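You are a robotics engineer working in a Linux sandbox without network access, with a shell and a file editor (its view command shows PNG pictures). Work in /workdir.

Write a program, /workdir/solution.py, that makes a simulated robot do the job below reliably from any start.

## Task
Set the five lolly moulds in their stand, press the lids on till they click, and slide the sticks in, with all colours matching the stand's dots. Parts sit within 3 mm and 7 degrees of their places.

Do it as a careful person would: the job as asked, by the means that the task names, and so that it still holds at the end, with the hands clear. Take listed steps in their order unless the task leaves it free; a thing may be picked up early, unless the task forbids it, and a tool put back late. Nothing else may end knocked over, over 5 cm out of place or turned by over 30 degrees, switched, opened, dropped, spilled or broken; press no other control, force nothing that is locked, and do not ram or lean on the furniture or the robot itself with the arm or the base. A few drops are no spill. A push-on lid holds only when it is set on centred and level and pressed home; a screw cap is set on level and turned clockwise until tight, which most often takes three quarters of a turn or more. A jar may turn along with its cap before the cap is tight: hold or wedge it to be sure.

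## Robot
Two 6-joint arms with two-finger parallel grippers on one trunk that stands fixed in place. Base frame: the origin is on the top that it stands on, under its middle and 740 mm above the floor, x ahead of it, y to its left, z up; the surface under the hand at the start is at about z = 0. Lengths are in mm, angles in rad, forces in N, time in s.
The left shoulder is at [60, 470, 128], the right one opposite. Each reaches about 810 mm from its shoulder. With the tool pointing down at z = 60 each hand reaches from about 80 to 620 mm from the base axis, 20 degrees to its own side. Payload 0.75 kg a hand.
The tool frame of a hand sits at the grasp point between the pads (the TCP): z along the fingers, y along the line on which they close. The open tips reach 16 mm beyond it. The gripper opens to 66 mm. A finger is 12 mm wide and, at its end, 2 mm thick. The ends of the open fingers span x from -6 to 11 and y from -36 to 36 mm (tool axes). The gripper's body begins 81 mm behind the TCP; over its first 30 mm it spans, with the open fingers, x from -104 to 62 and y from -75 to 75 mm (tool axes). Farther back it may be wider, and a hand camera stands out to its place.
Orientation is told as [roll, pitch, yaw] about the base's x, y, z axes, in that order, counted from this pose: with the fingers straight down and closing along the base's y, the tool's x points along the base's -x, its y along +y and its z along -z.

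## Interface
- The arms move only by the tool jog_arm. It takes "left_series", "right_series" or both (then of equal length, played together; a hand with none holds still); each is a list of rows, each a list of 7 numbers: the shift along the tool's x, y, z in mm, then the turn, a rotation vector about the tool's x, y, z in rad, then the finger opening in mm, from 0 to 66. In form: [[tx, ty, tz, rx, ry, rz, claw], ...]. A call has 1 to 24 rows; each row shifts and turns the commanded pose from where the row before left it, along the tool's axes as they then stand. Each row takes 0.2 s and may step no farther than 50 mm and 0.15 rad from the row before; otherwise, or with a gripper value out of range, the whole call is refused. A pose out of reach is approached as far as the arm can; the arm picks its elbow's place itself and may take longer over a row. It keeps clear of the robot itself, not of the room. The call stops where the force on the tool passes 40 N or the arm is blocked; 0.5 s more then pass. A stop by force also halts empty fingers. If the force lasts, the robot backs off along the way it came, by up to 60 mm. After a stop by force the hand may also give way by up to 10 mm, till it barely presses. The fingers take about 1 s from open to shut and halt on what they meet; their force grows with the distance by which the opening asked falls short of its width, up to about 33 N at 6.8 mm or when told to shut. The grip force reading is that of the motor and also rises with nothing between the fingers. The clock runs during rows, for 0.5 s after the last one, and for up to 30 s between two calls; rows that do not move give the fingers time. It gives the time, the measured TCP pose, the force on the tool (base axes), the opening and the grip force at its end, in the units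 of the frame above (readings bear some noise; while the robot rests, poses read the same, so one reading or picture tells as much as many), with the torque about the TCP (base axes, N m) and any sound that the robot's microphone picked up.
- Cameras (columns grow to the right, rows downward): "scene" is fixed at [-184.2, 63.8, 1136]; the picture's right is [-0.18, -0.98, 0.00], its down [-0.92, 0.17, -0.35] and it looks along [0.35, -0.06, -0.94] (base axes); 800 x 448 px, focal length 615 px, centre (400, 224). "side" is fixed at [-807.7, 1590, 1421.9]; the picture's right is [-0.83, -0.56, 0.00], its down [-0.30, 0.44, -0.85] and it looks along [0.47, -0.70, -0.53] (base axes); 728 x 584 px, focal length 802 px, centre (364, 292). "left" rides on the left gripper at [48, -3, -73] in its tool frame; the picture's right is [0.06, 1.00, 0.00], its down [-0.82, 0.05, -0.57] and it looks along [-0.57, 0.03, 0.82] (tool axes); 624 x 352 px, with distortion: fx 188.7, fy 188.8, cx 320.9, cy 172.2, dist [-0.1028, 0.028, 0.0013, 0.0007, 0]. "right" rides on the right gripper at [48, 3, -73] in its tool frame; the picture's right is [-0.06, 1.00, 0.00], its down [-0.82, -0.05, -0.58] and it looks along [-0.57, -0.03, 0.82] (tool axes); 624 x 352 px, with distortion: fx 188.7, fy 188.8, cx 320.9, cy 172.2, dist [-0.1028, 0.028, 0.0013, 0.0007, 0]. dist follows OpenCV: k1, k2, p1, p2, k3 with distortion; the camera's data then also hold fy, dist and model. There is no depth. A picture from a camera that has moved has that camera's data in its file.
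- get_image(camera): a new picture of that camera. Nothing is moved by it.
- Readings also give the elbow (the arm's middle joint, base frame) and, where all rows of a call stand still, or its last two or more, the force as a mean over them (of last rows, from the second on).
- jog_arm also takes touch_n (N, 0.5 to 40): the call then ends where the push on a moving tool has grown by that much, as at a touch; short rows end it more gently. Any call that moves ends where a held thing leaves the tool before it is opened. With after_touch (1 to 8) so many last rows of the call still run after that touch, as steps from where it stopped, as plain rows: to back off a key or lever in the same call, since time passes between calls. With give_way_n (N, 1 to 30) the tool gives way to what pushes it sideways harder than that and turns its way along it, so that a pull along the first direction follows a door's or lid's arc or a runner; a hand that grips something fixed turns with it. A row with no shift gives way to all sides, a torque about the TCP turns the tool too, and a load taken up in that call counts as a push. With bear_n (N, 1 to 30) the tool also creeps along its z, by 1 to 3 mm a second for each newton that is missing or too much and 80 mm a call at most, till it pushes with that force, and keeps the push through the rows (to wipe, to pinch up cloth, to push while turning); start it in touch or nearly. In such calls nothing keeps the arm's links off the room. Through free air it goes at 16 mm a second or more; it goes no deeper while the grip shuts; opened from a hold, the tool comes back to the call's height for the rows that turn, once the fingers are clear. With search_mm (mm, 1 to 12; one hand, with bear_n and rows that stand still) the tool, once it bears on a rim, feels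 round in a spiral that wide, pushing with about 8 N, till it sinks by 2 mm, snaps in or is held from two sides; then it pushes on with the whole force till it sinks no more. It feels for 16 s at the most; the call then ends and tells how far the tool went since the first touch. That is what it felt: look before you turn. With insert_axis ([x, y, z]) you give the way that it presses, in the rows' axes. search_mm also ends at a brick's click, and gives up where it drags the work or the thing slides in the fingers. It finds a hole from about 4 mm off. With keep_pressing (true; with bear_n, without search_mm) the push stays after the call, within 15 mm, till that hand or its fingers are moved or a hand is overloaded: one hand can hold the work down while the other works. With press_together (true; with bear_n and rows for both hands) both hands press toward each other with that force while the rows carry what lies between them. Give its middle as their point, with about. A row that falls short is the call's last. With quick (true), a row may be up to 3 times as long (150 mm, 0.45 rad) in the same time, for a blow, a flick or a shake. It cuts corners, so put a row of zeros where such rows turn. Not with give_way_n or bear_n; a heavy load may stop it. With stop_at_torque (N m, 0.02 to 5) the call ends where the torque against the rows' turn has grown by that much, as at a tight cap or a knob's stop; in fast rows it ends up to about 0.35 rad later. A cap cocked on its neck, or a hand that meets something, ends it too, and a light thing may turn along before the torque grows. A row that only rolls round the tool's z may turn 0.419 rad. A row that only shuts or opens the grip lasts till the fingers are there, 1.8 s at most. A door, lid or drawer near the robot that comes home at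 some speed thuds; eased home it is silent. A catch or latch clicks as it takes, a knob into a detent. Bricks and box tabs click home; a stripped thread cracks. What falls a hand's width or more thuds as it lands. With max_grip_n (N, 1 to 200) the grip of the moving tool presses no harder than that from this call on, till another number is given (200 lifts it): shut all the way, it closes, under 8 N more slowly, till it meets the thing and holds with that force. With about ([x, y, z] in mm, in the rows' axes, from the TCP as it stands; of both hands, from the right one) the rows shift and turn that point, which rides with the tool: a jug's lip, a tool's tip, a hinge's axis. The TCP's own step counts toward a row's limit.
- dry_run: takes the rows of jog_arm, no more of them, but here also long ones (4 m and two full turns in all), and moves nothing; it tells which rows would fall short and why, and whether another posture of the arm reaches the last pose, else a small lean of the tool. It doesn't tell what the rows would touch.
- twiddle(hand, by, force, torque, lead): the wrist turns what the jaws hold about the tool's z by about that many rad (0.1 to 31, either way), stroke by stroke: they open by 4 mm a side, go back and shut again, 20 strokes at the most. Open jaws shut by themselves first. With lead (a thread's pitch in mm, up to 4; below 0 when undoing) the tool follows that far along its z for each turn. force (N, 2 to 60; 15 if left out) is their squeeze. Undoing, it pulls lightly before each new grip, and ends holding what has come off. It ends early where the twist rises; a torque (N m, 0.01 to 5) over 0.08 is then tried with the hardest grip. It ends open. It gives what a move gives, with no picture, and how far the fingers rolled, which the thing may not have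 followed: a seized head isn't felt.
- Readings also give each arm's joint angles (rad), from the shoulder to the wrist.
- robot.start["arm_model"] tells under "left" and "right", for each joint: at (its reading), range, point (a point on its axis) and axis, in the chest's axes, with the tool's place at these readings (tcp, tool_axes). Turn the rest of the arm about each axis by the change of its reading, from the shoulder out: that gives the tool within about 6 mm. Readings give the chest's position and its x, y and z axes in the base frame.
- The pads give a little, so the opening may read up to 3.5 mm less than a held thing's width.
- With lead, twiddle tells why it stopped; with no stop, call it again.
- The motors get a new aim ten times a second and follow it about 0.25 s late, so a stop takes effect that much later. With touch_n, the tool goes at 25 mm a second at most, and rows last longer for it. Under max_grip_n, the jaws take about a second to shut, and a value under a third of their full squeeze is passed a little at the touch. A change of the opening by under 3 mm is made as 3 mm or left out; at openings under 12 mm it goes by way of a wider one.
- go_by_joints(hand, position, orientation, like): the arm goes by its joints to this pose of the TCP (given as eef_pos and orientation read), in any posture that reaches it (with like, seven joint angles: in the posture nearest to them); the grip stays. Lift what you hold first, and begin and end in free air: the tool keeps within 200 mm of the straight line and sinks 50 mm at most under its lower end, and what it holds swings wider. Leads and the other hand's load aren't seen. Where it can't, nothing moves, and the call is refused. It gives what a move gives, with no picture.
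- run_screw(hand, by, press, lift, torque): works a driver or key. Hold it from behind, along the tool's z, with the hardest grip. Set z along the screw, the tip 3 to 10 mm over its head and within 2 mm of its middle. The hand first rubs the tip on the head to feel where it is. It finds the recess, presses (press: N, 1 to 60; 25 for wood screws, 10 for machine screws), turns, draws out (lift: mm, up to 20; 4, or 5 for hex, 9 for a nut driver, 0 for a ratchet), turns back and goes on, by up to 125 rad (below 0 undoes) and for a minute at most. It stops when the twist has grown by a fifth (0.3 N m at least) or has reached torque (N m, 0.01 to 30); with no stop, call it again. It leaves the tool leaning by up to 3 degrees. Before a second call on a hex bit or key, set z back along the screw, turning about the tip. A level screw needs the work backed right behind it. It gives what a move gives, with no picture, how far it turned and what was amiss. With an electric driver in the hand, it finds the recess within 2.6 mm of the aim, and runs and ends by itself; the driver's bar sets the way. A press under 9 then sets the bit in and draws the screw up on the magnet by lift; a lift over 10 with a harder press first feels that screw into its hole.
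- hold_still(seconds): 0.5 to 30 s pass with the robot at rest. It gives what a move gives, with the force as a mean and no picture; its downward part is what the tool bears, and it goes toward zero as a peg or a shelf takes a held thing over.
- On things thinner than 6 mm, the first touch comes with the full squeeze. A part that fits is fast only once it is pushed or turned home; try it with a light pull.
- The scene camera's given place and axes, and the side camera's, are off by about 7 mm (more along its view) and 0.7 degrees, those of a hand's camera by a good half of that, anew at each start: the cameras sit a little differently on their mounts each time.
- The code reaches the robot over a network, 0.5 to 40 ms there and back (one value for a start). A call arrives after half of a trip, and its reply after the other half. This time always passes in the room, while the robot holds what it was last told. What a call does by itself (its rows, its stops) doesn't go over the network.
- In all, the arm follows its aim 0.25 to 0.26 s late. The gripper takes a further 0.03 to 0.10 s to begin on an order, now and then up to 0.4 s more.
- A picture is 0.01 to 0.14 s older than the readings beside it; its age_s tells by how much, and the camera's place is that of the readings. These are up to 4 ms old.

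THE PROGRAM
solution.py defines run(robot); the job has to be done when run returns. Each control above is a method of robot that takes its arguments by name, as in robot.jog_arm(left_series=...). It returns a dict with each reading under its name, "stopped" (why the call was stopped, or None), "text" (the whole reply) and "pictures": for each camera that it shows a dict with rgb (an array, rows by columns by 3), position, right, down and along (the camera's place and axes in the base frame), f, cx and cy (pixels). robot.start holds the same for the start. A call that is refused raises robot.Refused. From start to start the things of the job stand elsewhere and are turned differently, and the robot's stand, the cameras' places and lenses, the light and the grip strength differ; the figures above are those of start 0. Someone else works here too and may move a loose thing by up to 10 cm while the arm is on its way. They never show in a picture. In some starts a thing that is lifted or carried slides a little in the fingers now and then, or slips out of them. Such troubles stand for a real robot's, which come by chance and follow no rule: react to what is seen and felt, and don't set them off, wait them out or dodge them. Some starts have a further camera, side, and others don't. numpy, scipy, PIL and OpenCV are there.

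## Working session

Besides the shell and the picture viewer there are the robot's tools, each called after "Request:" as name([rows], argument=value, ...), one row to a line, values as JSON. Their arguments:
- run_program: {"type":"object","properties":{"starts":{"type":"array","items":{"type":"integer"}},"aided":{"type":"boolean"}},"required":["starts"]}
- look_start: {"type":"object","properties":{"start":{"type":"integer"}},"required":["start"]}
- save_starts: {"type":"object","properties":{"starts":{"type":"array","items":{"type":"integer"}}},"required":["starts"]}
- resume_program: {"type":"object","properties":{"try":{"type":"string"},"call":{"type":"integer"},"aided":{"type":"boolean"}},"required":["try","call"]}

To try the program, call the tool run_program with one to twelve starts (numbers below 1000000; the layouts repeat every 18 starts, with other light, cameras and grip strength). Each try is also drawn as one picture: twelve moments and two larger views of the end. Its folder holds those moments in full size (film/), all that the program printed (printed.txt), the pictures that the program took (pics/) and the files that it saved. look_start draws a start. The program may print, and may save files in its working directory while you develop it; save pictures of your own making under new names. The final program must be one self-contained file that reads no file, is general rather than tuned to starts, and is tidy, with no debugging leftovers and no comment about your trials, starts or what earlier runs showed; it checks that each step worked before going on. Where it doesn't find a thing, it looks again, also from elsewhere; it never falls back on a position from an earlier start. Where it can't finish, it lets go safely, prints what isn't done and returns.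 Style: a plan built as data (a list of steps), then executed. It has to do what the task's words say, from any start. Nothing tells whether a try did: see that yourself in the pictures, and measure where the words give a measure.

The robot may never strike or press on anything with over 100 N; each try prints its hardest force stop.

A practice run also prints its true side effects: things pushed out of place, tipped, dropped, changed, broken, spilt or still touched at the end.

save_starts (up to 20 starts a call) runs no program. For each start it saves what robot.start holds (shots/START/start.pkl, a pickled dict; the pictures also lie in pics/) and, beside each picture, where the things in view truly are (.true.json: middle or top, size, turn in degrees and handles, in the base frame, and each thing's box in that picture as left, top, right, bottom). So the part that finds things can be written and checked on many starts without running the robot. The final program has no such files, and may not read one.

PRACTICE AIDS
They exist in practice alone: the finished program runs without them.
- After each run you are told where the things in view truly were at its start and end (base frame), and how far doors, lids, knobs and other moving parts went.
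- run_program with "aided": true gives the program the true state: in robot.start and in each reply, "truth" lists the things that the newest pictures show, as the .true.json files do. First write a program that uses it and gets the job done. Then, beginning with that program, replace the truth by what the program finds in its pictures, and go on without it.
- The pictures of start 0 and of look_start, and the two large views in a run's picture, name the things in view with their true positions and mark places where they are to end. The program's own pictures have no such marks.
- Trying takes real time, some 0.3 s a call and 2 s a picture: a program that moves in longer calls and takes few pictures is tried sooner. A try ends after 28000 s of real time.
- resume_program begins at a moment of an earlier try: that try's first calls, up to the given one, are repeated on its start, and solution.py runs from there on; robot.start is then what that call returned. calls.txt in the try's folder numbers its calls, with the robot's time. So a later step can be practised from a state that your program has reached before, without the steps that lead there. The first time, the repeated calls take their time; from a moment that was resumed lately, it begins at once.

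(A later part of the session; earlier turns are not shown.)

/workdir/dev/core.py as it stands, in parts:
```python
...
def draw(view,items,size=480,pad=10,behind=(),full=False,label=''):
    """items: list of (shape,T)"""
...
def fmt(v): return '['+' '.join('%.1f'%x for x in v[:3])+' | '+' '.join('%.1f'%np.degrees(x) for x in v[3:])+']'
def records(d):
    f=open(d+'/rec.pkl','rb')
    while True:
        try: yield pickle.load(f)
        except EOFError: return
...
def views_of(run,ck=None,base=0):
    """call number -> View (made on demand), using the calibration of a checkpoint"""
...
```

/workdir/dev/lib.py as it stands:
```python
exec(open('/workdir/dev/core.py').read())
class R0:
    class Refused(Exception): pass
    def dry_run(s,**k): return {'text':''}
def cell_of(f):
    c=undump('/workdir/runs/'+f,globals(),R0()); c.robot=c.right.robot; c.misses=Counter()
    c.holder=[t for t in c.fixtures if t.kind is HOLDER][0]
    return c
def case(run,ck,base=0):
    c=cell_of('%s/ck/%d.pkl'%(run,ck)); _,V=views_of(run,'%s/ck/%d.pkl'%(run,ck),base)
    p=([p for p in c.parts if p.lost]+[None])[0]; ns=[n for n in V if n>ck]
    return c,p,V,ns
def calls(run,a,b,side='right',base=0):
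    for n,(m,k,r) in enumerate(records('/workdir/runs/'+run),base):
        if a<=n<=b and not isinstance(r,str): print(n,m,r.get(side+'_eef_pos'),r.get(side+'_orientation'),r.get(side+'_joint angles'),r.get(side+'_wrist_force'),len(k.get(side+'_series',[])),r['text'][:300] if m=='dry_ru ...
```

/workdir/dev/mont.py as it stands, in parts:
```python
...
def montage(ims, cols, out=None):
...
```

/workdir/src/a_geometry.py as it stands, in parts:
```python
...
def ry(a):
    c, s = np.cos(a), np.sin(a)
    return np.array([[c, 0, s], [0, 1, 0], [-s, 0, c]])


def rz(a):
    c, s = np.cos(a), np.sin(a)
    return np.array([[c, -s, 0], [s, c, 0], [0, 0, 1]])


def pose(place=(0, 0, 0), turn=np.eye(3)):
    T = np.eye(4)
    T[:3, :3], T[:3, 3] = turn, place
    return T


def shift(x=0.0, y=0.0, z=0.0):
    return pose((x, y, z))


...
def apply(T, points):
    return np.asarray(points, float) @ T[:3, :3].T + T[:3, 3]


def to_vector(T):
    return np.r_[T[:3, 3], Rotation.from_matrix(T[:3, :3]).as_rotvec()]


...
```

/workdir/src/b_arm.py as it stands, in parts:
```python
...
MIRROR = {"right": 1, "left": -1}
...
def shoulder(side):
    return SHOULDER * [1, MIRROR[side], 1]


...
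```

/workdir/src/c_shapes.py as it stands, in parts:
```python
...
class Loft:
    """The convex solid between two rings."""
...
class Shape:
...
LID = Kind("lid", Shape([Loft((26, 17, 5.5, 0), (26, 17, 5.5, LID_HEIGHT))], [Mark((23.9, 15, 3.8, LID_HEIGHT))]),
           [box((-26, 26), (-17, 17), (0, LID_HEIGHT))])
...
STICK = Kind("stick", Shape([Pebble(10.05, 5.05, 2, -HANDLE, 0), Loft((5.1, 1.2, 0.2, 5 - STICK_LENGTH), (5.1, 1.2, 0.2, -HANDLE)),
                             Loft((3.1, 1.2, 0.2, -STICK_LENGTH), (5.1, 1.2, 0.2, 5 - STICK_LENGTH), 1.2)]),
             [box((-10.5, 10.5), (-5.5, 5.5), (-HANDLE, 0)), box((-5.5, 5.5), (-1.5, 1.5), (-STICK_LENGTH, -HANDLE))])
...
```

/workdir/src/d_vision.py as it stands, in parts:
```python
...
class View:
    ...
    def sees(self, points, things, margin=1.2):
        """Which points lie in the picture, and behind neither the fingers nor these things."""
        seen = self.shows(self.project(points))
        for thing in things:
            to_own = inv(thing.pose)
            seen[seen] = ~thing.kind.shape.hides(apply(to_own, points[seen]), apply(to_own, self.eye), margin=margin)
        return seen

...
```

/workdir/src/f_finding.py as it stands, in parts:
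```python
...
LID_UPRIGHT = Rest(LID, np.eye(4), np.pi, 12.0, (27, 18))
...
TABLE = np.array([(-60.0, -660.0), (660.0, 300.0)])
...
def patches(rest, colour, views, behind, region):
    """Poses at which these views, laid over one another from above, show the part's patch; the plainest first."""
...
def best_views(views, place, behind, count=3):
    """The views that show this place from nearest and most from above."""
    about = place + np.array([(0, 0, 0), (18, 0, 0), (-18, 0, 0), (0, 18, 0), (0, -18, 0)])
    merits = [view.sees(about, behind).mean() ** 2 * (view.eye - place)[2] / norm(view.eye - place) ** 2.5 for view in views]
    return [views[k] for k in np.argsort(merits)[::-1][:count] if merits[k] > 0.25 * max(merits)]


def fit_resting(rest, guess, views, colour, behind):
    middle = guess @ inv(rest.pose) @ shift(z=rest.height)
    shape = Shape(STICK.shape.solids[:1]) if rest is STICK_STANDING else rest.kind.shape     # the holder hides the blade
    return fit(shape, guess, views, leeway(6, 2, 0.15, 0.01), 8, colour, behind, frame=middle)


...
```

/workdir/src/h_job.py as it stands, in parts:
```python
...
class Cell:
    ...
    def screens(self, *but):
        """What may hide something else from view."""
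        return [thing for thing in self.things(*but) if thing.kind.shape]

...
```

Request:
run_program(starts=[49,50,52,47,51,53,54,55])

```text
start 49: the program ran to its end; ended at 730 s after 598 calls; force stops 0; side effects: none; picture: runs/026_start49/film.png
truly, at the start (base frame, mm): lolly mould middle [210.0, -27.0, 12.0], turned 119.0 degrees; lolly stick middle [479.0, -381.0, 58.0], turned -85.0 degrees; lolly mould middle [316.0, 53.0, 12.0], turned 88.0 degrees; lolly stick middle [471.0, -280.0, 58.0], turned -85.0 degrees; lolly mould middle [411.0, 51.0, 12.0], turned 102.0 degrees; lolly stick middle [481.0, -415.0, 58.0], turned -85.0 degrees; lolly mould middle [256.0, 190.0, 12.0], turned 115.0 degrees; lolly stick middle [476.0, -347.0, 58.0], turned -85.0 degrees; lolly mould middle [361.0, 163.0, 12.0], turned 91.0 degrees; lolly stick middle [473.0, -314.0, 58.0], turned -85.0 degrees; mould lid middle [244.0, -181.0, 9.0], turned 79.0 degrees; mould lid middle [325.0, -368.0, 9.0], turned -158.0 degrees; mould lid middle [261.0, -501.0, 9.0], turned -26.0 degrees; mould lid middle [461.0, -217.0, 9.0], turned 169.0 degrees; mould lid middle [597.0, -455.0, 9.0], turned 92.0 degrees; short divider middle [399.0, 375.0, 35.0], turned -90.0 degrees
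truly, at the end (base frame, mm): lolly mould middle [356.0, -265.0, 57.0], turned 90.0 degrees; lolly stick middle [355.0, -65.0, 98.0], turned 89.0 degrees; lolly mould middle [355.0, -65.0, 57.0], turned 89.0 degrees; lolly stick middle [356.0, -114.0, 98.0], turned -91.0 degrees; lolly mould middle [356.0, -165.0, 57.0], turned 90.0 degrees; lolly stick middle [356.0, -166.0, 98.0], turned -92.0 degrees; lolly mould middle [356.0, -215.0, 57.0], turned 90.0 degrees; lolly stick middle [356.0, -215.0, 98.0], turned -90.0 degrees; lolly mould middle [356.0, -114.0, 57.0], turned 90.0 degrees; lolly stick middle [356.0, -266.0, 98.0], turned -92.0 degrees; mould lid middle [355.0, -65.0, 103.0], turned -91.0 degrees; mould lid middle [356.0, -114.0, 103.0], turned 90.0 degrees; mould lid middle [356.0, -165.0, 103.0], turned -90.0 degrees; mould lid middle [356.0, -215.0, 103.0], turned 90.0 degrees; mould lid middle [356.0, -265.0, 103.0], turned -90.0 degrees; bottle cap middle [250.0, 378.0, 8.0], turned -90.0 degrees
set lid 1 on its mould: stopped in row 5 (right hand): the held thing left the tool
ALL DONE

start 50: the program ran to its end; ended at 696 s after 574 calls; force stops 0; side effects: none; picture: runs/026_start50/film.png
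truly, at the start (base frame, mm): lolly mould middle [243.0, 44.0, 12.0], turned 87.0 degrees; lolly stick middle [489.0, -431.0, 58.0], turned -88.0 degrees; lolly mould middle [342.0, 47.0, 12.0], turned 92.0 degrees; lolly stick middle [486.0, -329.0, 58.0], turned -88.0 degrees; lolly mould middle [423.0, 48.0, 12.0], turned 78.0 degrees; lolly stick middle [490.0, -465.0, 58.0], turned -88.0 degrees; lolly mould middle [291.0, 158.0, 12.0], turned 113.0 degrees; lolly stick middle [488.0, -397.0, 58.0], turned -88.0 degrees; lolly mould middle [407.0, 171.0, 12.0], turned 116.0 degrees; lolly stick middle [487.0, -363.0, 58.0], turned -88.0 degrees; mould lid middle [143.0, -200.0, 9.0], turned 163.0 degrees; mould lid middle [237.0, -377.0, 9.0], turned 121.0 degrees; mould lid middle [324.0, -531.0, 9.0], turned 133.0 degrees; mould lid middle [171.0, -58.0, 9.0], turned 38.0 degrees; mould lid middle [465.0, -192.0, 9.0], turned -135.0 degrees; short divider middle [399.0, 375.0, 35.0], turned -90.0 degrees
truly, at the end (base frame, mm): lolly mould middle [356.0, -165.0, 57.0], turned 90.0 degrees; lolly stick middle [355.0, -64.0, 98.0], turned 90.0 degrees; lolly mould middle [355.0, -114.0, 57.0], turned 90.0 degrees; lolly stick middle [355.0, -114.0, 98.0], turned -91.0 degrees; lolly mould middle [355.0, -64.0, 57.0], turned 90.0 degrees; lolly stick middle [355.0, -165.0, 98.0], turned -89.0 degrees; lolly mould middle [356.0, -214.0, 57.0], turned 90.0 degrees; lolly stick middle [356.0, -214.0, 98.0], turned -89.0 degrees; lolly mould middle [355.0, -264.0, 57.0], turned 90.0 degrees; lolly stick middle [355.0, -264.0, 98.0], turned -89.0 degrees; mould lid middle [355.0, -64.0, 103.0], turned 90.0 degrees; mould lid middle [355.0, -114.0, 103.0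], turned 90.0 degrees; mould lid middle [356.0, -165.0, 103.0], turned 91.0 degrees; mould lid middle [356.0, -214.0, 103.0], turned 90.0 degrees; mould lid middle [355.0, -264.0, 103.0], turned -90.0 degrees; bottle cap middle [250.0, 378.0, 8.0], turned -90.0 degrees
ALL DONE

start 52: the program ran to its end; ended at 771 s after 627 calls; force stops 0; side effects: none; picture: runs/026_start52/film.png
truly, at the start (base frame, mm): lolly mould middle [155.0, -70.0, 12.0], turned 121.0 degrees; lolly stick middle [410.0, -519.0, 58.0], turned -74.0 degrees; lolly mould middle [251.0, -78.0, 12.0], turned 79.0 degrees; lolly stick middle [381.0, -421.0, 58.0], turned -74.0 degrees; lolly mould middle [436.0, -15.0, 12.0], turned 82.0 degrees; lolly stick middle [419.0, -552.0, 58.0], turned -74.0 degrees; lolly mould middle [291.0, 143.0, 12.0], turned 87.0 degrees; lolly stick middle [400.0, -487.0, 58.0], turned -74.0 degrees; lolly mould middle [390.0, 109.0, 12.0], turned 84.0 degrees; lolly stick middle [391.0, -454.0, 58.0], turned -74.0 degrees; mould lid middle [172.0, -324.0, 9.0], turned -144.0 degrees; mould lid middle [284.0, -429.0, 9.0], turned -17.0 degrees; mould lid middle [448.0, -189.0, 9.0], turned 1.0 degrees; mould lid middle [239.0, -260.0, 9.0], turned 2.0 degrees; mould lid middle [238.0, -338.0, 9.0], turned -6.0 degrees; ice block middle [470.0, 560.0, 44.0], turned -90.0 degrees
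truly, at the end (base frame, mm): lolly mould middle [356.0, -315.0, 57.0], turned 90.0 degrees; lolly stick middle [356.0, -116.0, 98.0], turned -91.0 degrees; lolly mould middle [356.0, -164.0, 57.0], turned 90.0 degrees; lolly stick middle [356.0, -164.0, 98.0], turned -90.0 degrees; lolly mould middle [356.0, -115.0, 57.0], turned 90.0 degrees; lolly stick middle [356.0, -214.0, 98.0], turned -91.0 degrees; lolly mould middle [356.0, -265.0, 57.0], turned 90.0 degrees; lolly stick middle [357.0, -265.0, 98.0], turned -90.0 degrees; lolly mould middle [356.0, -214.0, 57.0], turned 89.0 degrees; lolly stick middle [357.0, -316.0, 98.0], turned -90.0 degrees; mould lid middle [356.0, -115.0, 103.0], turned -90.0 degrees; mould lid middle [356.0, -164.0, 103.0], turned 90.0 degrees; mould lid middle [356.0, -214.0, 103.0], turned -91.0 degrees; mould lid middle [356.0, -265.0, 103.0], turned 90.0 degrees; mould lid middle [356.0, -315.0, 103.0], turned -90.0 degrees; bottle cap middle [250.0, 328.0, 8.0], turned -90.0 degrees
set lid 3 on its mould: the yellow lid is not where it was
ALL DONE

start 47: the program ran to its end; ended at 690 s after 582 calls; force stops 0; side effects: none; picture: runs/026_start47/film.png
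truly, at the start (base frame, mm): lolly mould middle [217.0, 33.0, 12.0], turned 77.0 degrees; lolly stick middle [327.0, -437.0, 58.0], turned -82.0 degrees; lolly mould middle [299.0, 56.0, 12.0], turned 83.0 degrees; lolly stick middle [313.0, -336.0, 58.0], turned -82.0 degrees; lolly mould middle [409.0, -41.0, 12.0], turned 79.0 degrees; lolly stick middle [332.0, -470.0, 58.0], turned -82.0 degrees; lolly mould middle [235.0, 190.0, 12.0], turned 79.0 degrees; lolly stick middle [323.0, -403.0, 58.0], turned -82.0 degrees; lolly mould middle [410.0, 172.0, 12.0], turned 89.0 degrees; lolly stick middle [318.0, -369.0, 58.0], turned -82.0 degrees; mould lid middle [408.0, -415.0, 9.0], turned 174.0 degrees; mould lid middle [410.0, -271.0, 9.0], turned 65.0 degrees; mould lid middle [186.0, -104.0, 9.0], turned -120.0 degrees; mould lid middle [183.0, -240.0, 9.0], turned 172.0 degrees; mould lid middle [157.0, -343.0, 9.0], turned 124.0 degrees; stick holder middle [323.0, -403.0, 32.0], turned -82.0 degrees
truly, at the end (base frame, mm): lolly mould middle [306.0, -165.0, 57.0], turned 90.0 degrees; lolly stick middle [305.0, -65.0, 98.0], turned -89.0 degrees; lolly mould middle [306.0, -115.0, 57.0], turned 90.0 degrees; lolly stick middle [306.0, -116.0, 98.0], turned -90.0 degrees; lolly mould middle [305.0, -65.0, 57.0], turned 91.0 degrees; lolly stick middle [306.0, -166.0, 98.0], turned -91.0 degrees; lolly mould middle [306.0, -215.0, 57.0], turned 90.0 degrees; lolly stick middle [306.0, -216.0, 98.0], turned -90.0 degrees; lolly mould middle [306.0, -265.0, 57.0], turned 90.0 degrees; lolly stick middle [306.0, -266.0, 98.0], turned -90.0 degrees; mould lid middle [305.0, -65.0, 103.0], turned -89.0 degrees; mould lid middle [306.0, -115.0, 103.0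], turned -90.0 degrees; mould lid middle [306.0, -165.0, 103.0], turned 90.0 degrees; mould lid middle [306.0, -215.0, 103.0], turned 90.0 degrees; mould lid middle [306.0, -265.0, 103.0], turned 90.0 degrees; stick holder middle [319.0, -404.0, 32.0], turned -83.0 degrees
ALL DONE

start 51: the program crashed; ended at 1086 s after 2200 calls; force stops 0; side effects: none; picture: runs/026_start51/film.png
truly, at the start (base frame, mm): lolly mould middle [207.0, -154.0, 12.0], turned 84.0 degrees; lolly stick middle [427.0, -549.0, 58.0], turned -71.0 degrees; lolly mould middle [306.0, -47.0, 12.0], turned 91.0 degrees; lolly stick middle [394.0, -452.0, 58.0], turned -71.0 degrees; lolly mould middle [432.0, -124.0, 12.0], turned 85.0 degrees; lolly stick middle [439.0, -581.0, 58.0], turned -71.0 degrees; lolly mould middle [229.0, 73.0, 12.0], turned 112.0 degrees; lolly stick middle [416.0, -517.0, 58.0], turned -71.0 degrees; lolly mould middle [382.0, 42.0, 12.0], turned 111.0 degrees; lolly stick middle [405.0, -485.0, 58.0], turned -71.0 degrees; mould lid middle [195.0, -296.0, 9.0], turned -119.0 degrees; mould lid middle [399.0, -323.0, 9.0], turned -155.0 degrees; mould lid middle [18.0, -339.0, 9.0], turned -165.0 degrees; mould lid middle [273.0, -552.0, 9.0], turned 178.0 degrees; mould lid middle [1.0, -589.0, 9.0], turned -96.0 degrees; ice block middle [420.0, 510.0, 44.0], turned -90.0 degrees
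truly, at the end (base frame, mm): lolly mould middle [305.0, -164.0, 57.0], turned 90.0 degrees; lolly stick middle [427.0, -549.0, 58.0], turned -71.0 degrees; lolly mould middle [306.0, -264.0, 57.0], turned 90.0 degrees; lolly stick middle [394.0, -452.0, 58.0], turned -71.0 degrees; lolly mould middle [305.0, -215.0, 57.0], turned 90.0 degrees; lolly stick middle [439.0, -581.0, 58.0], turned -71.0 degrees; lolly mould middle [306.0, -364.0, 57.0], turned 90.0 degrees; lolly stick middle [416.0, -517.0, 58.0], turned -71.0 degrees; lolly mould middle [305.0, -314.0, 57.0], turned 90.0 degrees; lolly stick middle [405.0, -485.0, 58.0], turned -71.0 degrees; mould lid middle [305.0, -164.0, 103.0], turned -90.0 degrees; mould lid middle [305.0, -215.0, 103.0], turned -90.0 degrees; mould lid middle [306.0, -264.0, 103.0], turned 90.0 degrees; mould lid middle [305.0, -314.0, 103.0], turned 90.0 degrees; mould lid middle [1.0, -589.0, 9.0], turned -96.0 degrees; short divider middle [349.0, 275.0, 35.0], turned -90.0 degrees
 its mould: the blue lid was not found
set lid 5 on its mould: the blue lid was not found
set lid 5 on its mould: the right arm is held up
set lid 5 on its mould: the right arm has no clear way there
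Traceback (most recent call last):
  File "solution.py", line 1835, in run
    if not carry_out(cell,step): print('NOT DONE',step.title); return
           ~~~~~~~~~^^^^^^^^^^^
  File "solution.py", line 1748, in carry_out
    if attempt(cell, *step):
       ~~~~~~~^^^^^^^^^^^^^
  File "solution.py", line 1827, in att1
    ok=att0(cell,title,act,arguments)
  File "solution.py", line 1738, in attempt
    action(cell, *arguments)
    ~~~~~~^^^^^^^^^^^^^^^^^^
  File "solution.py", line 1825, in act
    try: action(*a)
         ~~~~~~^^^^
  File "solution.py", line 1647, in set_lid
    place(cell, *cell.loose(LID, cell.colours[slot]), slot)
    ~~~~~^^^^^^^^^^^^^^^^^^^^^^^^^^^^^^^^^^^^^^^^^^^^^^^^^^
  File "solution.py", line 1627, in place
    fetch(cell, part)
    ~~~~~^^^^^^^^^^^^
  File "solution.py", line 1490, in fetch
    search(cell, part)
    ~~~~~~^^^^^^^^^^^^
  File "solution.py", line 1230, in search
    views += cell.views_over(arm, places)
             ~~~~~~~~~~~~~~~^^^^^^^^^^^^^
  File "solution.py", line 1111, in views_over
    views = [self.view_of(arm, target, distance, turn=-bearing(arm, target)) for target in targets]
             ~~~~~~~~~~~~^^^^^^^^^^^^^^^^^^^^^^^^^^^^^^^^^^^^^^^^^^^^^^^^^^^
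  File "solution.py", line 1103, in view_of
    if way := self.way_to(arm, T):
              ~~~~~~~~~~~^^^^^^^^
  File "solution.py", line 1084, in way_to
    return None if goal is None else route(arm, goal, self.around(arm))
                                     ~~~~~^^^^^^^^^^^^^^^^^^^^^^^^^^^^^
  File "solution.py", line 1005, in route
    elif arm.can_follow(path):
         ~~~~~~~~~~~~~~^^^^^^
  File "solution.py", line 220, in can_follow
    return not rows or "fall short" not in self.robot.dry_run(**{self.side + "_series": rows})["text"]
                                           ~~~~~~~~~~~~~~~~~~^^^^^^^^^^^^^^^^^^^^^^^^^^^^^^^^^
  File "/workdir/dev/harness.py", line 15, in call
    if s.n>CAP[0] or time.time()-s.t0>CAP[1]: raise End('dev cap')
                                              ^^^^^^^^^^^^^^^^^^^^
harness.End: dev cap

start 53: the program ran to its end; ended at 684 s after 566 calls; force stops 0; side effects: none; picture: runs/026_start53/film.png
truly, at the start (base frame, mm): lolly mould middle [237.0, -24.0, 12.0], turned 90.0 degrees; lolly stick middle [409.0, -519.0, 58.0], turned -93.0 degrees; lolly mould middle [321.0, -10.0, 12.0], turned 90.0 degrees; lolly stick middle [414.0, -417.0, 58.0], turned -93.0 degrees; lolly mould middle [419.0, -15.0, 12.0], turned 103.0 degrees; lolly stick middle [408.0, -553.0, 58.0], turned -93.0 degrees; lolly mould middle [270.0, 143.0, 12.0], turned 108.0 degrees; lolly stick middle [411.0, -485.0, 58.0], turned -93.0 degrees; lolly mould middle [503.0, 114.0, 12.0], turned 53.0 degrees; lolly stick middle [412.0, -451.0, 58.0], turned -93.0 degrees; mould lid middle [225.0, -321.0, 9.0], turned -100.0 degrees; mould lid middle [463.0, -260.0, 9.0], turned -73.0 degrees; mould lid middle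 [243.0, -492.0, 9.0], turned -79.0 degrees; mould lid middle [208.0, -171.0, 9.0], turned -134.0 degrees; mould lid middle [512.0, -507.0, 9.0], turned -92.0 degrees; ice block middle [470.0, 560.0, 44.0], turned -90.0 degrees
truly, at the end (base frame, mm): lolly mould middle [356.0, -264.0, 57.0], turned 90.0 degrees; lolly stick middle [356.0, -114.0, 98.0], turned -89.0 degrees; lolly mould middle [356.0, -164.0, 57.0], turned 90.0 degrees; lolly stick middle [357.0, -164.0, 98.0], turned -90.0 degrees; lolly mould middle [356.0, -114.0, 57.0], turned 90.0 degrees; lolly stick middle [357.0, -214.0, 98.0], turned -90.0 degrees; lolly mould middle [356.0, -315.0, 57.0], turned 90.0 degrees; lolly stick middle [356.0, -264.0, 98.0], turned -90.0 degrees; lolly mould middle [356.0, -214.0, 57.0], turned 90.0 degrees; lolly stick middle [356.0, -316.0, 98.0], turned -91.0 degrees; mould lid middle [356.0, -114.0, 103.0], turned 90.0 degrees; mould lid middle [356.0, -164.0, 103.0], turned 90.0 degrees; mould lid middle [356.0, -214.0, 103.0], turned -90.0 degrees; mould lid middle [356.0, -264.0, 103.0], turned -90.0 degrees; mould lid middle [356.0, -315.0, 103.0], turned -90.0 degrees; bottle cap middle [250.0, 328.0, 8.0], turned -90.0 degrees
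ALL DONE

start 54: the program ran to its end; ended at 764 s after 639 calls; force stops 0; side effects: none; picture: runs/026_start54/film.png
truly, at the start (base frame, mm): lolly mould middle [106.0, -95.0, 12.0], turned 76.0 degrees; lolly stick middle [373.0, -506.0, 58.0], turned -78.0 degrees; lolly mould middle [195.0, -32.0, 12.0], turned 108.0 degrees; lolly stick middle [351.0, -407.0, 58.0], turned -78.0 degrees; lolly mould middle [321.0, 4.0, 12.0], turned 96.0 degrees; lolly stick middle [380.0, -540.0, 58.0], turned -78.0 degrees; lolly mould middle [156.0, 126.0, 12.0], turned 69.0 degrees; lolly stick middle [366.0, -473.0, 58.0], turned -78.0 degrees; lolly mould middle [421.0, 129.0, 12.0], turned 109.0 degrees; lolly stick middle [359.0, -440.0, 58.0], turned -78.0 degrees; mould lid middle [201.0, -474.0, 9.0], turned -90.0 degrees; mould lid middle [197.0, -352.0, 9.0], turned 31.0 degrees; mould lid middle [404.0, -147.0, 9.0], turned -155.0 degrees; mould lid middle [159.0, -200.0, 9.0], turned 34.0 degrees; mould lid middle [79.0, -284.0, 9.0], turned 68.0 degrees; ice block middle [420.0, 560.0, 44.0], turned -90.0 degrees
truly, at the end (base frame, mm): lolly mould middle [305.0, -115.0, 57.0], turned 90.0 degrees; lolly stick middle [305.0, -115.0, 98.0], turned -89.0 degrees; lolly mould middle [305.0, -266.0, 57.0], turned 90.0 degrees; lolly stick middle [306.0, -164.0, 98.0], turned -90.0 degrees; lolly mould middle [306.0, -164.0, 57.0], turned 90.0 degrees; lolly stick middle [306.0, -216.0, 98.0], turned -90.0 degrees; lolly mould middle [306.0, -216.0, 57.0], turned 90.0 degrees; lolly stick middle [306.0, -266.0, 98.0], turned -89.0 degrees; lolly mould middle [305.0, -315.0, 57.0], turned 90.0 degrees; lolly stick middle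 [305.0, -315.0, 98.0], turned -90.0 degrees; mould lid middle [305.0, -115.0, 103.0], turned -90.0 degrees; mould lid middle [306.0, -164.0, 103.0], turned -90.0 degrees; mould lid middle [306.0, -216.0, 103.0], turned 90.0 degrees; mould lid middle [305.0, -266.0, 103.0], turned 90.0 degrees; mould lid middle [305.0, -315.0, 103.0], turned 90.0 degrees; short divider middle [349.0, 325.0, 35.0], turned -90.0 degrees
set lid 5 on its mould: the left arm is held up
ALL DONE

start 55: the program ran to its end; ended at 714 s after 570 calls; force stops 0; side effects: none; picture: runs/026_start55/film.png
truly, at the start (base frame, mm): lolly mould middle [113.0, -11.0, 12.0], turned 102.0 degrees; lolly stick middle [442.0, -525.0, 58.0], turned -92.0 degrees; lolly mould middle [301.0, -6.0, 12.0], turned 97.0 degrees; lolly stick middle [445.0, -423.0, 58.0], turned -92.0 degrees; lolly mould middle [416.0, 24.0, 12.0], turned 110.0 degrees; lolly stick middle [441.0, -559.0, 58.0], turned -92.0 degrees; lolly mould middle [242.0, 122.0, 12.0], turned 54.0 degrees; lolly stick middle [443.0, -491.0, 58.0], turned -92.0 degrees; lolly mould middle [356.0, 138.0, 12.0], turned 116.0 degrees; lolly stick middle [444.0, -457.0, 58.0], turned -92.0 degrees; mould lid middle [184.0, -184.0, 9.0], turned -67.0 degrees; mould lid middle [411.0, -301.0, 9.0], turned 139.0 degrees; mould lid middle [428.0, -150.0, 9.0], turned -109.0 degrees; mould lid middle [363.0, -496.0, 9.0], turned 137.0 degrees; mould lid middle [262.0, -496.0, 9.0], turned 142.0 degrees; ice block middle [420.0, 560.0, 44.0], turned -90.0 degrees
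truly, at the end (base frame, mm): lolly mould middle [306.0, -115.0, 57.0], turned 90.0 degrees; lolly stick middle [306.0, -115.0, 98.0], turned -90.0 degrees; lolly mould middle [306.0, -165.0, 57.0], turned 90.0 degrees; lolly stick middle [306.0, -165.0, 98.0], turned -89.0 degrees; lolly mould middle [306.0, -215.0, 57.0], turned 90.0 degrees; lolly stick middle [306.0, -216.0, 98.0], turned -89.0 degrees; lolly mould middle [306.0, -265.0, 57.0], turned 90.0 degrees; lolly stick middle [306.0, -265.0, 98.0], turned -90.0 degrees; lolly mould middle [306.0, -314.0, 57.0], turned 90.0 degrees; lolly stick middle [306.0, -315.0, 98.0], turned -90.0 degrees; mould lid middle [306.0, -115.0, 103.0], turned 90.0 degrees; mould lid middle [306.0, -165.0, 103.0], turned 90.0 degrees; mould lid middle [306.0, -215.0, 103.0], turned -90.0 degrees; mould lid middle [306.0, -265.0, 103.0], turned -90.0 degrees; mould lid middle [306.0, -314.0, 103.0], turned 90.0 degrees; short divider middle [349.0, 325.0, 35.0], turned -90.0 degrees
ALL DONE
```

```bash
cd /workdir && grep -n "TROUBLE\|STOP\|ckpt" runs/026_start51/log.txt | cut -c1-220 | tail -22; sed -n '/ckpt set lid 5/,$p' runs/026_start51/log.txt | grep " fit " | cut -c1-150 | head -30; cat > /tmp/a.py <<'E'
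exec(open('/workdir/dev/lib.py').read())
ck=sorted(glob.glob('/workdir/runs/026_start51/ck/*.pkl'),key=lambda f:int(os.path.basename(f)[:-4]))[0]
c=cell_of(ck[len('/workdir/runs/'):]); 
for p in c.parts:
    if p.kind is LID: print(p,fmt(to_vector(p.pose)),p.lost)
_,V=views_of('026_start51'); n0=int(os.path.basename(ck)[:-4]); ims=[]
T=pose((1,-589,0),rz(np.radians(-6)))
for n in V:
    if n<n0:
        v=V[n]
        if v.side=='right' and v.sees(np.array([[1,-589,10.]]),[])[0]: ims.append(draw(v,[(LID.shape,T)],size=352,full=True,label='%d %s'%(n,v.eye.round())))
print(len(ims)); montage(ims[-6:],2,'/tmp/a.png')
E
python3 /tmp/a.py
```

```text
76:273 == ckpt set mould 4 in the stand t=339
92:316 == ckpt set mould 5 in the stand t=384
108:358 == ckpt set lid 1 on its mould t=429
120:376 == ckpt press lid 1 till it clicks t=450
123:382 == ckpt set lid 2 on its mould t=456
135:403 == ckpt press lid 2 till it clicks t=477
138:410 == ckpt set lid 3 on its mould t=484
150:431 == ckpt press lid 3 till it clicks t=506
153:437 == ckpt set lid 4 on its mould t=512
165:457 == ckpt press lid 4 till it clicks t=536
168:464 == ckpt set lid 5 on its mould t=543
169:560 TROUBLE set lid 5 on its mould Trouble('the right arm is held up') ['set_lid', 'place', 'fetch', 'search', 'look_closely', 'view_of', 'follow', 'learn']
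170:568 == ckpt recovered
171:653 TROUBLE set lid 5 on its mould Trouble('the blue lid was not found') ['set_lid', 'place', 'fetch', 'search']
172:659 == ckpt recovered
173:744 TROUBLE set lid 5 on its mould Trouble('the blue lid was not found') ['set_lid', 'place', 'fetch', 'search']
174:750 == ckpt recovered
175:846 TROUBLE set lid 5 on its mould Trouble('the right arm is held up') ['set_lid', 'place', 'fetch', 'search', 'look_closely', 'view_of', 'follow', 'learn']
176:860 == ckpt recovered
177:2088 TROUBLE set lid 5 on its mould Trouble('the right arm has no clear way there') ['set_lid', 'place', 'fetch', 'search', 'park', 'travel']
178:2102 == ckpt recovered
179:2201 TROUBLE set lid 5 on its mould End('dev cap') ['set_lid', 'place', 'fetch', 'search', 'views_over', 'view_of', 'way_to', 'route', 'can_follow', 'call']
red lid [197.0 -295.4 -0.8 | -0.1 -0.0 150.9] False
orange lid [401.2 -321.5 -0.6 | -0.1 -0.1 115.1] False
yellow lid [20.4 -339.8 -0.0 | 0.0 -0.1 103.7] False
green lid [275.3 -550.5 -0.7 | -0.0 0.3 89.0] False
blue lid [300.0 -180.0 0.0 | 0.0 0.0 0.0] True
2
```

View /tmp/a.png

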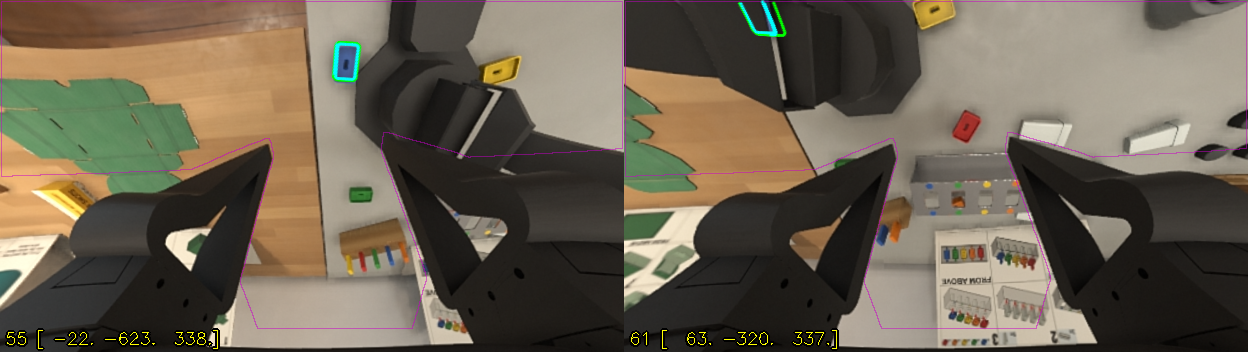

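```bash
cd /workdir && cat > /tmp/a.py <<'E'
exec(open('/workdir/dev/lib.py').read())
ck=sorted(glob.glob('/workdir/runs/026_start51/ck/*.pkl'),key=lambda f:int(os.path.basename(f)[:-4]))[0]
c=cell_of(ck[len('/workdir/runs/'):]); 
_,V=views_of('026_start51'); n0=int(os.path.basename(ck)[:-4])
W=[V[n] for n in V if 54<n<n0 and V[n].side=='right']; print([ (v.eye.round()) for v in W])
behind=c.screens(*[p for p in c.parts if p.kind is not STICK])
P=patches(LID_UPRIGHT,'blue',W,behind,TABLE); print([p[:2,3] for p in P])
for place in P[:6]:
    sh=best_views(W,apply(place,(0,0,12)),behind); r=fit_resting(LID_UPRIGHT,place,sh,'blue',behind); print(place[:2,3],[v.eye.round() for v in sh],r.match,r.count,r.pose[:3,3])
for n,(m,k,r) in enumerate(records('/workdir/runs/026_start51')):
    if (464<n<570 or 835<n<875) and m=='jog_arm' and not isinstance(r,str):
        s=list(k)[0][:-7]; print(n,s,r.get(s+'_eef_pos'),r.get(s+'_joint angles'),r.get(s+'_wrist_force'),len(k[s+'_series']))
E
python3 /tmp/a.py
```

```text
[array([ -22., -623.,  338.]), array([ 136., -510.,  336.]), array([  63., -320.,  337.]), array([ 108., -113.,  333.]), array([ 299., -346.,  338.]), array([ 280., -535.,  340.]), array([ 469., -509.,  354.]), array([ 452., -326.,  335.]), array([ 400., -171.,  333.])]
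[array([   5., -590.])]
[   5. -590.] [array([ -22., -623.,  338.]), array([  63., -320.,  337.])] 0.4946508451287486 312.22628648620366 [   5.135 -589.166   -1.092]
466 right [313.6, -149.4, 258.5] [0.909, 0.188, 0.0, 1.225, -0.016, 1.738, 0.906] [-4.3, -6.2, -3.9] 8
469 right [311.4, -227.7, 258.4] [0.773, -0.024, 0.0, 1.497, -0.012, 1.677, 0.773] [4.4, 4.4, 2.8] 5
472 right [296.6, -404.5, 293.4] [0.284, -0.349, 0.0, 1.709, -0.017, 1.789, -0.024] [3.9, 3.0, 2.4] 8
474 left [269.9, -52.4, 236.5] [1.183, 0.471, 0.0, 0.925, 0.014, 1.344, 1.19] [-2.8, 9.3, -4.2] 14
477 left [273.5, -107.6, 214.7] [1.211, 0.531, 0.0, 0.967, 0.017, 1.04, 1.225] [0.7, -0.5, 2.3] 4
480 left [279.8, 350.6, 293.8] [0.501, -0.36, 0.0, 1.717, -0.005, 1.752, 0.021] [3.6, -4.3, 3.4] 16
482 right [456.5, -189.0, 252.3] [0.62, 0.543, 0.0, 0.695, -0.009, 1.922, 0.614] [-9.5, -6.6, -5.8] 10
485 right [175.6, -184.6, 257.3] [1.199, -0.161, 0.0, 1.653, -0.019, 1.658, 1.201] [2.7, 3.8, 3.1] 11
488 right [251.5, -297.4, 259.3] [0.742, -0.326, 0.0, 1.805, -0.012, 1.669, 0.742] [2.1, 4.7, 2.5] 6
491 right [381.6, -293.6, 253.8] [0.511, 0.04, 0.0, 1.436, -0.017, 1.681, 0.504] [-6.2, -2.2, -2.8] 6
494 right [294.8, -401.7, 293.6] [0.293, -0.353, 0.0, 1.71, -0.012, 1.789, -0.016] [3.8, 2.5, 2.5] 6
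496 left [333.2, 5.1, 245.9] [1.035, 0.456, 0.0, 0.895, 0.012, 1.482, 1.047] [-6.0, 9.0, -3.8] 13
499 left [217.1, -24.4, 254.4] [1.264, 0.466, 0.0, 0.836, -0.002, 1.63, 1.281] [-3.3, 9.1, -5.3] 6
502 left [279.6, 351.1, 292.7] [0.487, -0.358, 0.0, 1.719, 0.012, 1.752, 0.01] [3.0, -2.9, 3.1] 14
504 right [28.2, -613.8, 259.8] [-1.765, -0.698, 0.0, 2.056, -0.019, 1.778, -1.768] [1.7, -2.2, 2.4] 14
507 right [186.0, -508.6, 257.5] [-0.281, -0.737, 0.0, 2.082, -0.01, 1.813, -0.279] [1.7, -2.2, 3.3] 8
510 right [115.8, -319.7, 257.6] [1.237, -0.639, 0.0, 2.033, -0.017, 1.768, 1.234] [1.5, -2.4, -3.4] 9
513 right [160.4, -122.6, 252.8] [1.299, 0.023, 0.0, 1.461, -0.016, 1.677, 1.299] [-0.7, -5.6, -3.8] 8
516 right [330.3, -331.7, 259.8] [0.48, -0.178, 0.0, 1.663, -0.01, 1.66, 0.478] [4.9, 4.2, 2.4] 10
519 right [306.5, -532.8, 258.8] [-0.236, -0.335, 0.0, 1.815, -0.019, 1.672, -0.243] [4.7, 0.3, 2.2] 8
522 right [506.8, -518.5, 254.4] [-0.103, 0.356, 0.0, 0.993, -0.012, 1.812, -0.105] [-8.7, 0.1, -4.5] 8
525 right [505.6, -321.5, 255.4] [0.33, 0.454, 0.0, 0.836, -0.019, 1.871, 0.326] [-9.6, -3.4, -5.2] 8
528 right [476.8, -174.5, 257.7] [0.621, 0.574, 0.0, 0.625, -0.01, 1.85, 0.614] [-9.5, -7.5, -5.5] 7
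531 right [294.4, -404.8, 290.7] [0.288, -0.363, 0.0, 1.731, -0.021, 1.773, -0.01] [4.2, 2.0, 4.1] 11
533 left [446.3, 141.3, 256.3] [0.705, 0.531, 0.0, 0.707, 0.0, 1.801, 0.717] [-9.2, 7.7, -6.2] 10
536 left [390.1, 17.5, 239.5] [0.935, 0.456, 0.0, 0.941, 0.017, 1.339, 0.951] [7.5, -9.3, 4.6] 6
539 left [303.8, 115.5, 260.7] [0.97, 0.248, 0.0, 1.134, -0.007, 1.737, 0.99] [6.1, -8.3, 4.2] 6
542 left [290.2, 3.7, 260.8] [1.108, 0.625, 0.0, 0.525, 0.009, 1.88, 1.124] [-3.8, 10.3, -4.4] 6
545 left [167.7, 116.0, 259.8] [1.278, 0.021, 0.0, 1.44, -0.002, 1.651, 1.293] [2.5, -7.9, 3.7] 7
548 left [140.6, -22.1, 257.6] [1.403, 0.473, 0.0, 0.799, 0.012, 1.759, 1.419] [-1.0, 11.1, -6.1] 6
551 left [279.2, 349.3, 293.3] [0.506, -0.358, 0.0, 1.717, -0.003, 1.751, 0.031] [3.7, -2.7, 4.1] 14
553 right [30.0, -661.5, 127.5] [-1.719, -0.499, 0.0, 2.384, -0.007, 1.257, -1.866] [0.6, -5.6, 1.1] 16
556 right [17.8, -530.6, 206.6] [-2.128, -0.997, 0.0, 2.347, -0.019, 1.787, -1.754] [-0.4, 1.0, -2.5] 7
559 right [28.5, -524.1, 207.4] [-2.286, -1.152, 0.0, 2.382, 0.059, 1.768, 0.618] [-0.2, -2.5, 3.1] 24
560 right [35.9, -522.0, 207.5] [-2.896, -1.279, 0.0, 2.41, 0.234, 1.822, 2.264] [-2.4, -0.5, 2.6] 22
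563 right [105.1, -583.2, 270.8] [-1.367, -0.831, 0.0, 2.08, 0.11, 1.805, 1.218] [-0.4, 0.9, -3.5] 24
564 right [296.7, -432.6, 288.1] [0.162, -0.367, 0.0, 1.742, -0.007, 1.78, 0.131] [-3.5, -1.1, -4.9] 24
565 right [301.2, -394.9, 286.9] [0.318, -0.319, 0.0, 1.705, -0.023, 1.78, 0.009] [-3.8, -1.5, -3.0] 4
837 left [280.0, 353.0, 292.2] [0.49, -0.361, 0.0, 1.724, -0.002, 1.749, 0.016] [4.5, -3.5, 4.0] 16
839 right [30.5, -662.6, 125.5] [-1.709, -0.496, 0.0, 2.389, -0.014, 1.246, -1.855] [1.2, -4.8, 1.5] 16
842 right [24.0, -531.2, 206.0] [-2.065, -1.002, 0.0, 2.351, -0.014, 1.798, -1.703] [1.0, -1.2, -4.1] 7
845 right [27.8, -522.9, 206.7] [-2.318, -1.155, 0.0, 2.384, 0.063, 1.77, 0.607] [-0.7, 1.4, 3.3] 24
846 right [32.5, -520.3, 208.4] [-2.731, -1.283, 0.0, 2.409, 0.182, 1.78, 2.417] [-2.4, -1.5, 3.8] 22
```

```bash
cd /workdir && cat > /tmp/a.py <<'E'
exec(open('/workdir/dev/lib.py').read())
_,V=views_of('026_start51')
BASE=Shape([Loft((74,74,60,0),(74,74,60,170),10)]); LINK=Shape([Loft((55,40,30,0),(55,40,30,300),10)])
ims=[]
for n in (55,58,61,64,67,70):
    v=V[n]; q=v.read; side=v.side
    upper = pose(shoulder(side), rz(MIRROR[side]*q[0]) @ ry(q[1]))
    ims.append(draw(v,[(BASE,pose(shoulder(side)*[1,1,0])),(LINK,upper@shift(x=15))],size=352,full=True,label=n))
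montage(ims,2,'/tmp/a.png')
for n,(m,k,r) in enumerate(records('/workdir/runs/026_start51')):
    if (846<=n<866) and not isinstance(r,str):
        s='right'; print(n,m,r.get(s+'_eef_pos'),r.get(s+'_joint angles'),len(k.get(s+'_series',[])),r['text'][:200] if m=='dry_run' else '')
E
python3 /tmp/a.py
```

```text
846 jog_arm [32.5, -520.3, 208.4] [-2.731, -1.283, 0.0, 2.409, 0.182, 1.78, 2.417] 22 
847 hold_still [32.6, -520.3, 208.2] [-2.731, -1.283, 0.0, 2.409, 0.182, 1.78, 2.417] 0 
848 dry_run None None 12 right hand would fall short: row 1, 2, 3, 4, 7, 8, 9, 10, 11, 12 (row 1: joint 1 at its end (1 is at the shoulder); short by 12.0 mm and 0.035 rad; another posture of the arm reaches the last pose)
849 dry_run None None 14 right hand would fall short: row 4, 5, 6, 7, 10, 11, 12, 13, 14 (row 4: the arm can't take that pose from this posture; short by 15.0 mm and 0.052 rad; another posture of the arm reaches the last pose
850 dry_run None None 14 right hand would fall short: row 3, 4, 5, 6, 9, 10, 11, 12, 13, 14 (row 3: the arm can't take that pose from this posture; short by 12.0 mm and 0.035 rad; another posture of the arm reaches the last p
851 dry_run None None 17 right hand would fall short: row 5, 6, 7, 8, 10, 11, 12, 13, 14, 15 (row 5: the arm can't take that pose from this posture; short by 16.0 mm and 0.052 rad; another posture of the arm reaches the last 
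852 dry_run None None 14 right hand would fall short: row 3, 4, 5, 6, 9, 10, 11, 12, 13, 14 (row 3: the arm can't take that pose from this posture; short by 12.0 mm and 0.035 rad; another posture of the arm reaches the last p
853 dry_run None None 19 right hand would fall short: row 5, 6, 7, 8, 10, 11, 12, 13, 14, 15, 17 (row 5: the arm can't take that pose from this posture; short by 16.0 mm and 0.052 rad; another posture of the arm reaches the l
854 go_by_joints [32.6, -520.3, 208.1] [-2.731, -1.283, 0.0, 2.409, 0.182, 1.78, 2.417] 0 
855 dry_run None None 12 right hand would fall short: row 1, 2, 3, 4, 7, 8, 9, 10, 11, 12 (row 1: joint 1 at its end (1 is at the shoulder); short by 12.0 mm and 0.035 rad; another posture of the arm reaches the last pose)
856 dry_run None None 14 right hand would fall short: row 4, 5, 6, 7, 10, 11, 12, 13, 14 (row 4: the arm can't take that pose from this posture; short by 15.0 mm and 0.052 rad; another posture of the arm reaches the last pose
857 dry_run None None 14 right hand would fall short: row 3, 4, 5, 6, 9, 10, 11, 12, 13, 14 (row 3: the arm can't take that pose from this posture; short by 12.0 mm and 0.035 rad; another posture of the arm reaches the last p
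858 dry_run None None 17 right hand would fall short: row 5, 6, 7, 8, 10, 11, 12, 13, 14, 15 (row 5: the arm can't take that pose from this posture; short by 16.0 mm and 0.052 rad; another posture of the arm reaches the last 
859 dry_run None None 14 right hand would fall short: row 3, 4, 5, 6, 9, 10, 11, 12, 13, 14 (row 3: the arm can't take that pose from this posture; short by 12.0 mm and 0.035 rad; another posture of the arm reaches the last p
860 dry_run None None 19 right hand would fall short: row 5, 6, 7, 8, 10, 11, 12, 13, 14, 15, 17 (row 5: the arm can't take that pose from this posture; short by 16.0 mm and 0.052 rad; another posture of the arm reaches the l
861 dry_run None None 21 right hand would fall short: row 1, 2, 3, 4, 5, 8, 9, 10, 11, 12, 13, 14, 15, 16, 17, 18, 19, 20, 21 (row 1: the arm can't take that pose from this posture; short by 11.0 mm and 0.017 rad; another pos
862 dry_run None None 13 right hand would fall short: row 2, 3, 4, 5, 6, 7, 8, 9, 10, 11, 12, 13 (row 2: joint 6 at its end (1 is at the shoulder); short by 17.0 mm and 0.017 rad; another posture of the arm reaches the last p
863 dry_run None None 12 right hand would fall short: row 2, 3, 4, 5, 6, 7, 8, 9, 10, 11, 12 (row 2: the arm can't take that pose from this posture; short by 16.0 mm and 0.035 rad; another posture of the arm reaches the last 
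864 dry_run None None 14 right hand would fall short: row 3, 4, 5, 6, 7, 8, 9, 10, 11, 12, 13, 14 (row 3: the arm can't take that pose from this posture; short by 36.0 mm and 0.105 rad; another posture of the arm reaches the 
865 dry_run None None 12 right hand would fall short: row 2, 3, 4, 5, 6, 7, 8, 9, 10, 11, 12 (row 2: the arm can't take that pose from this posture; short by 17.0 mm and 0.035 rad; another posture of the arm reaches the last 
```

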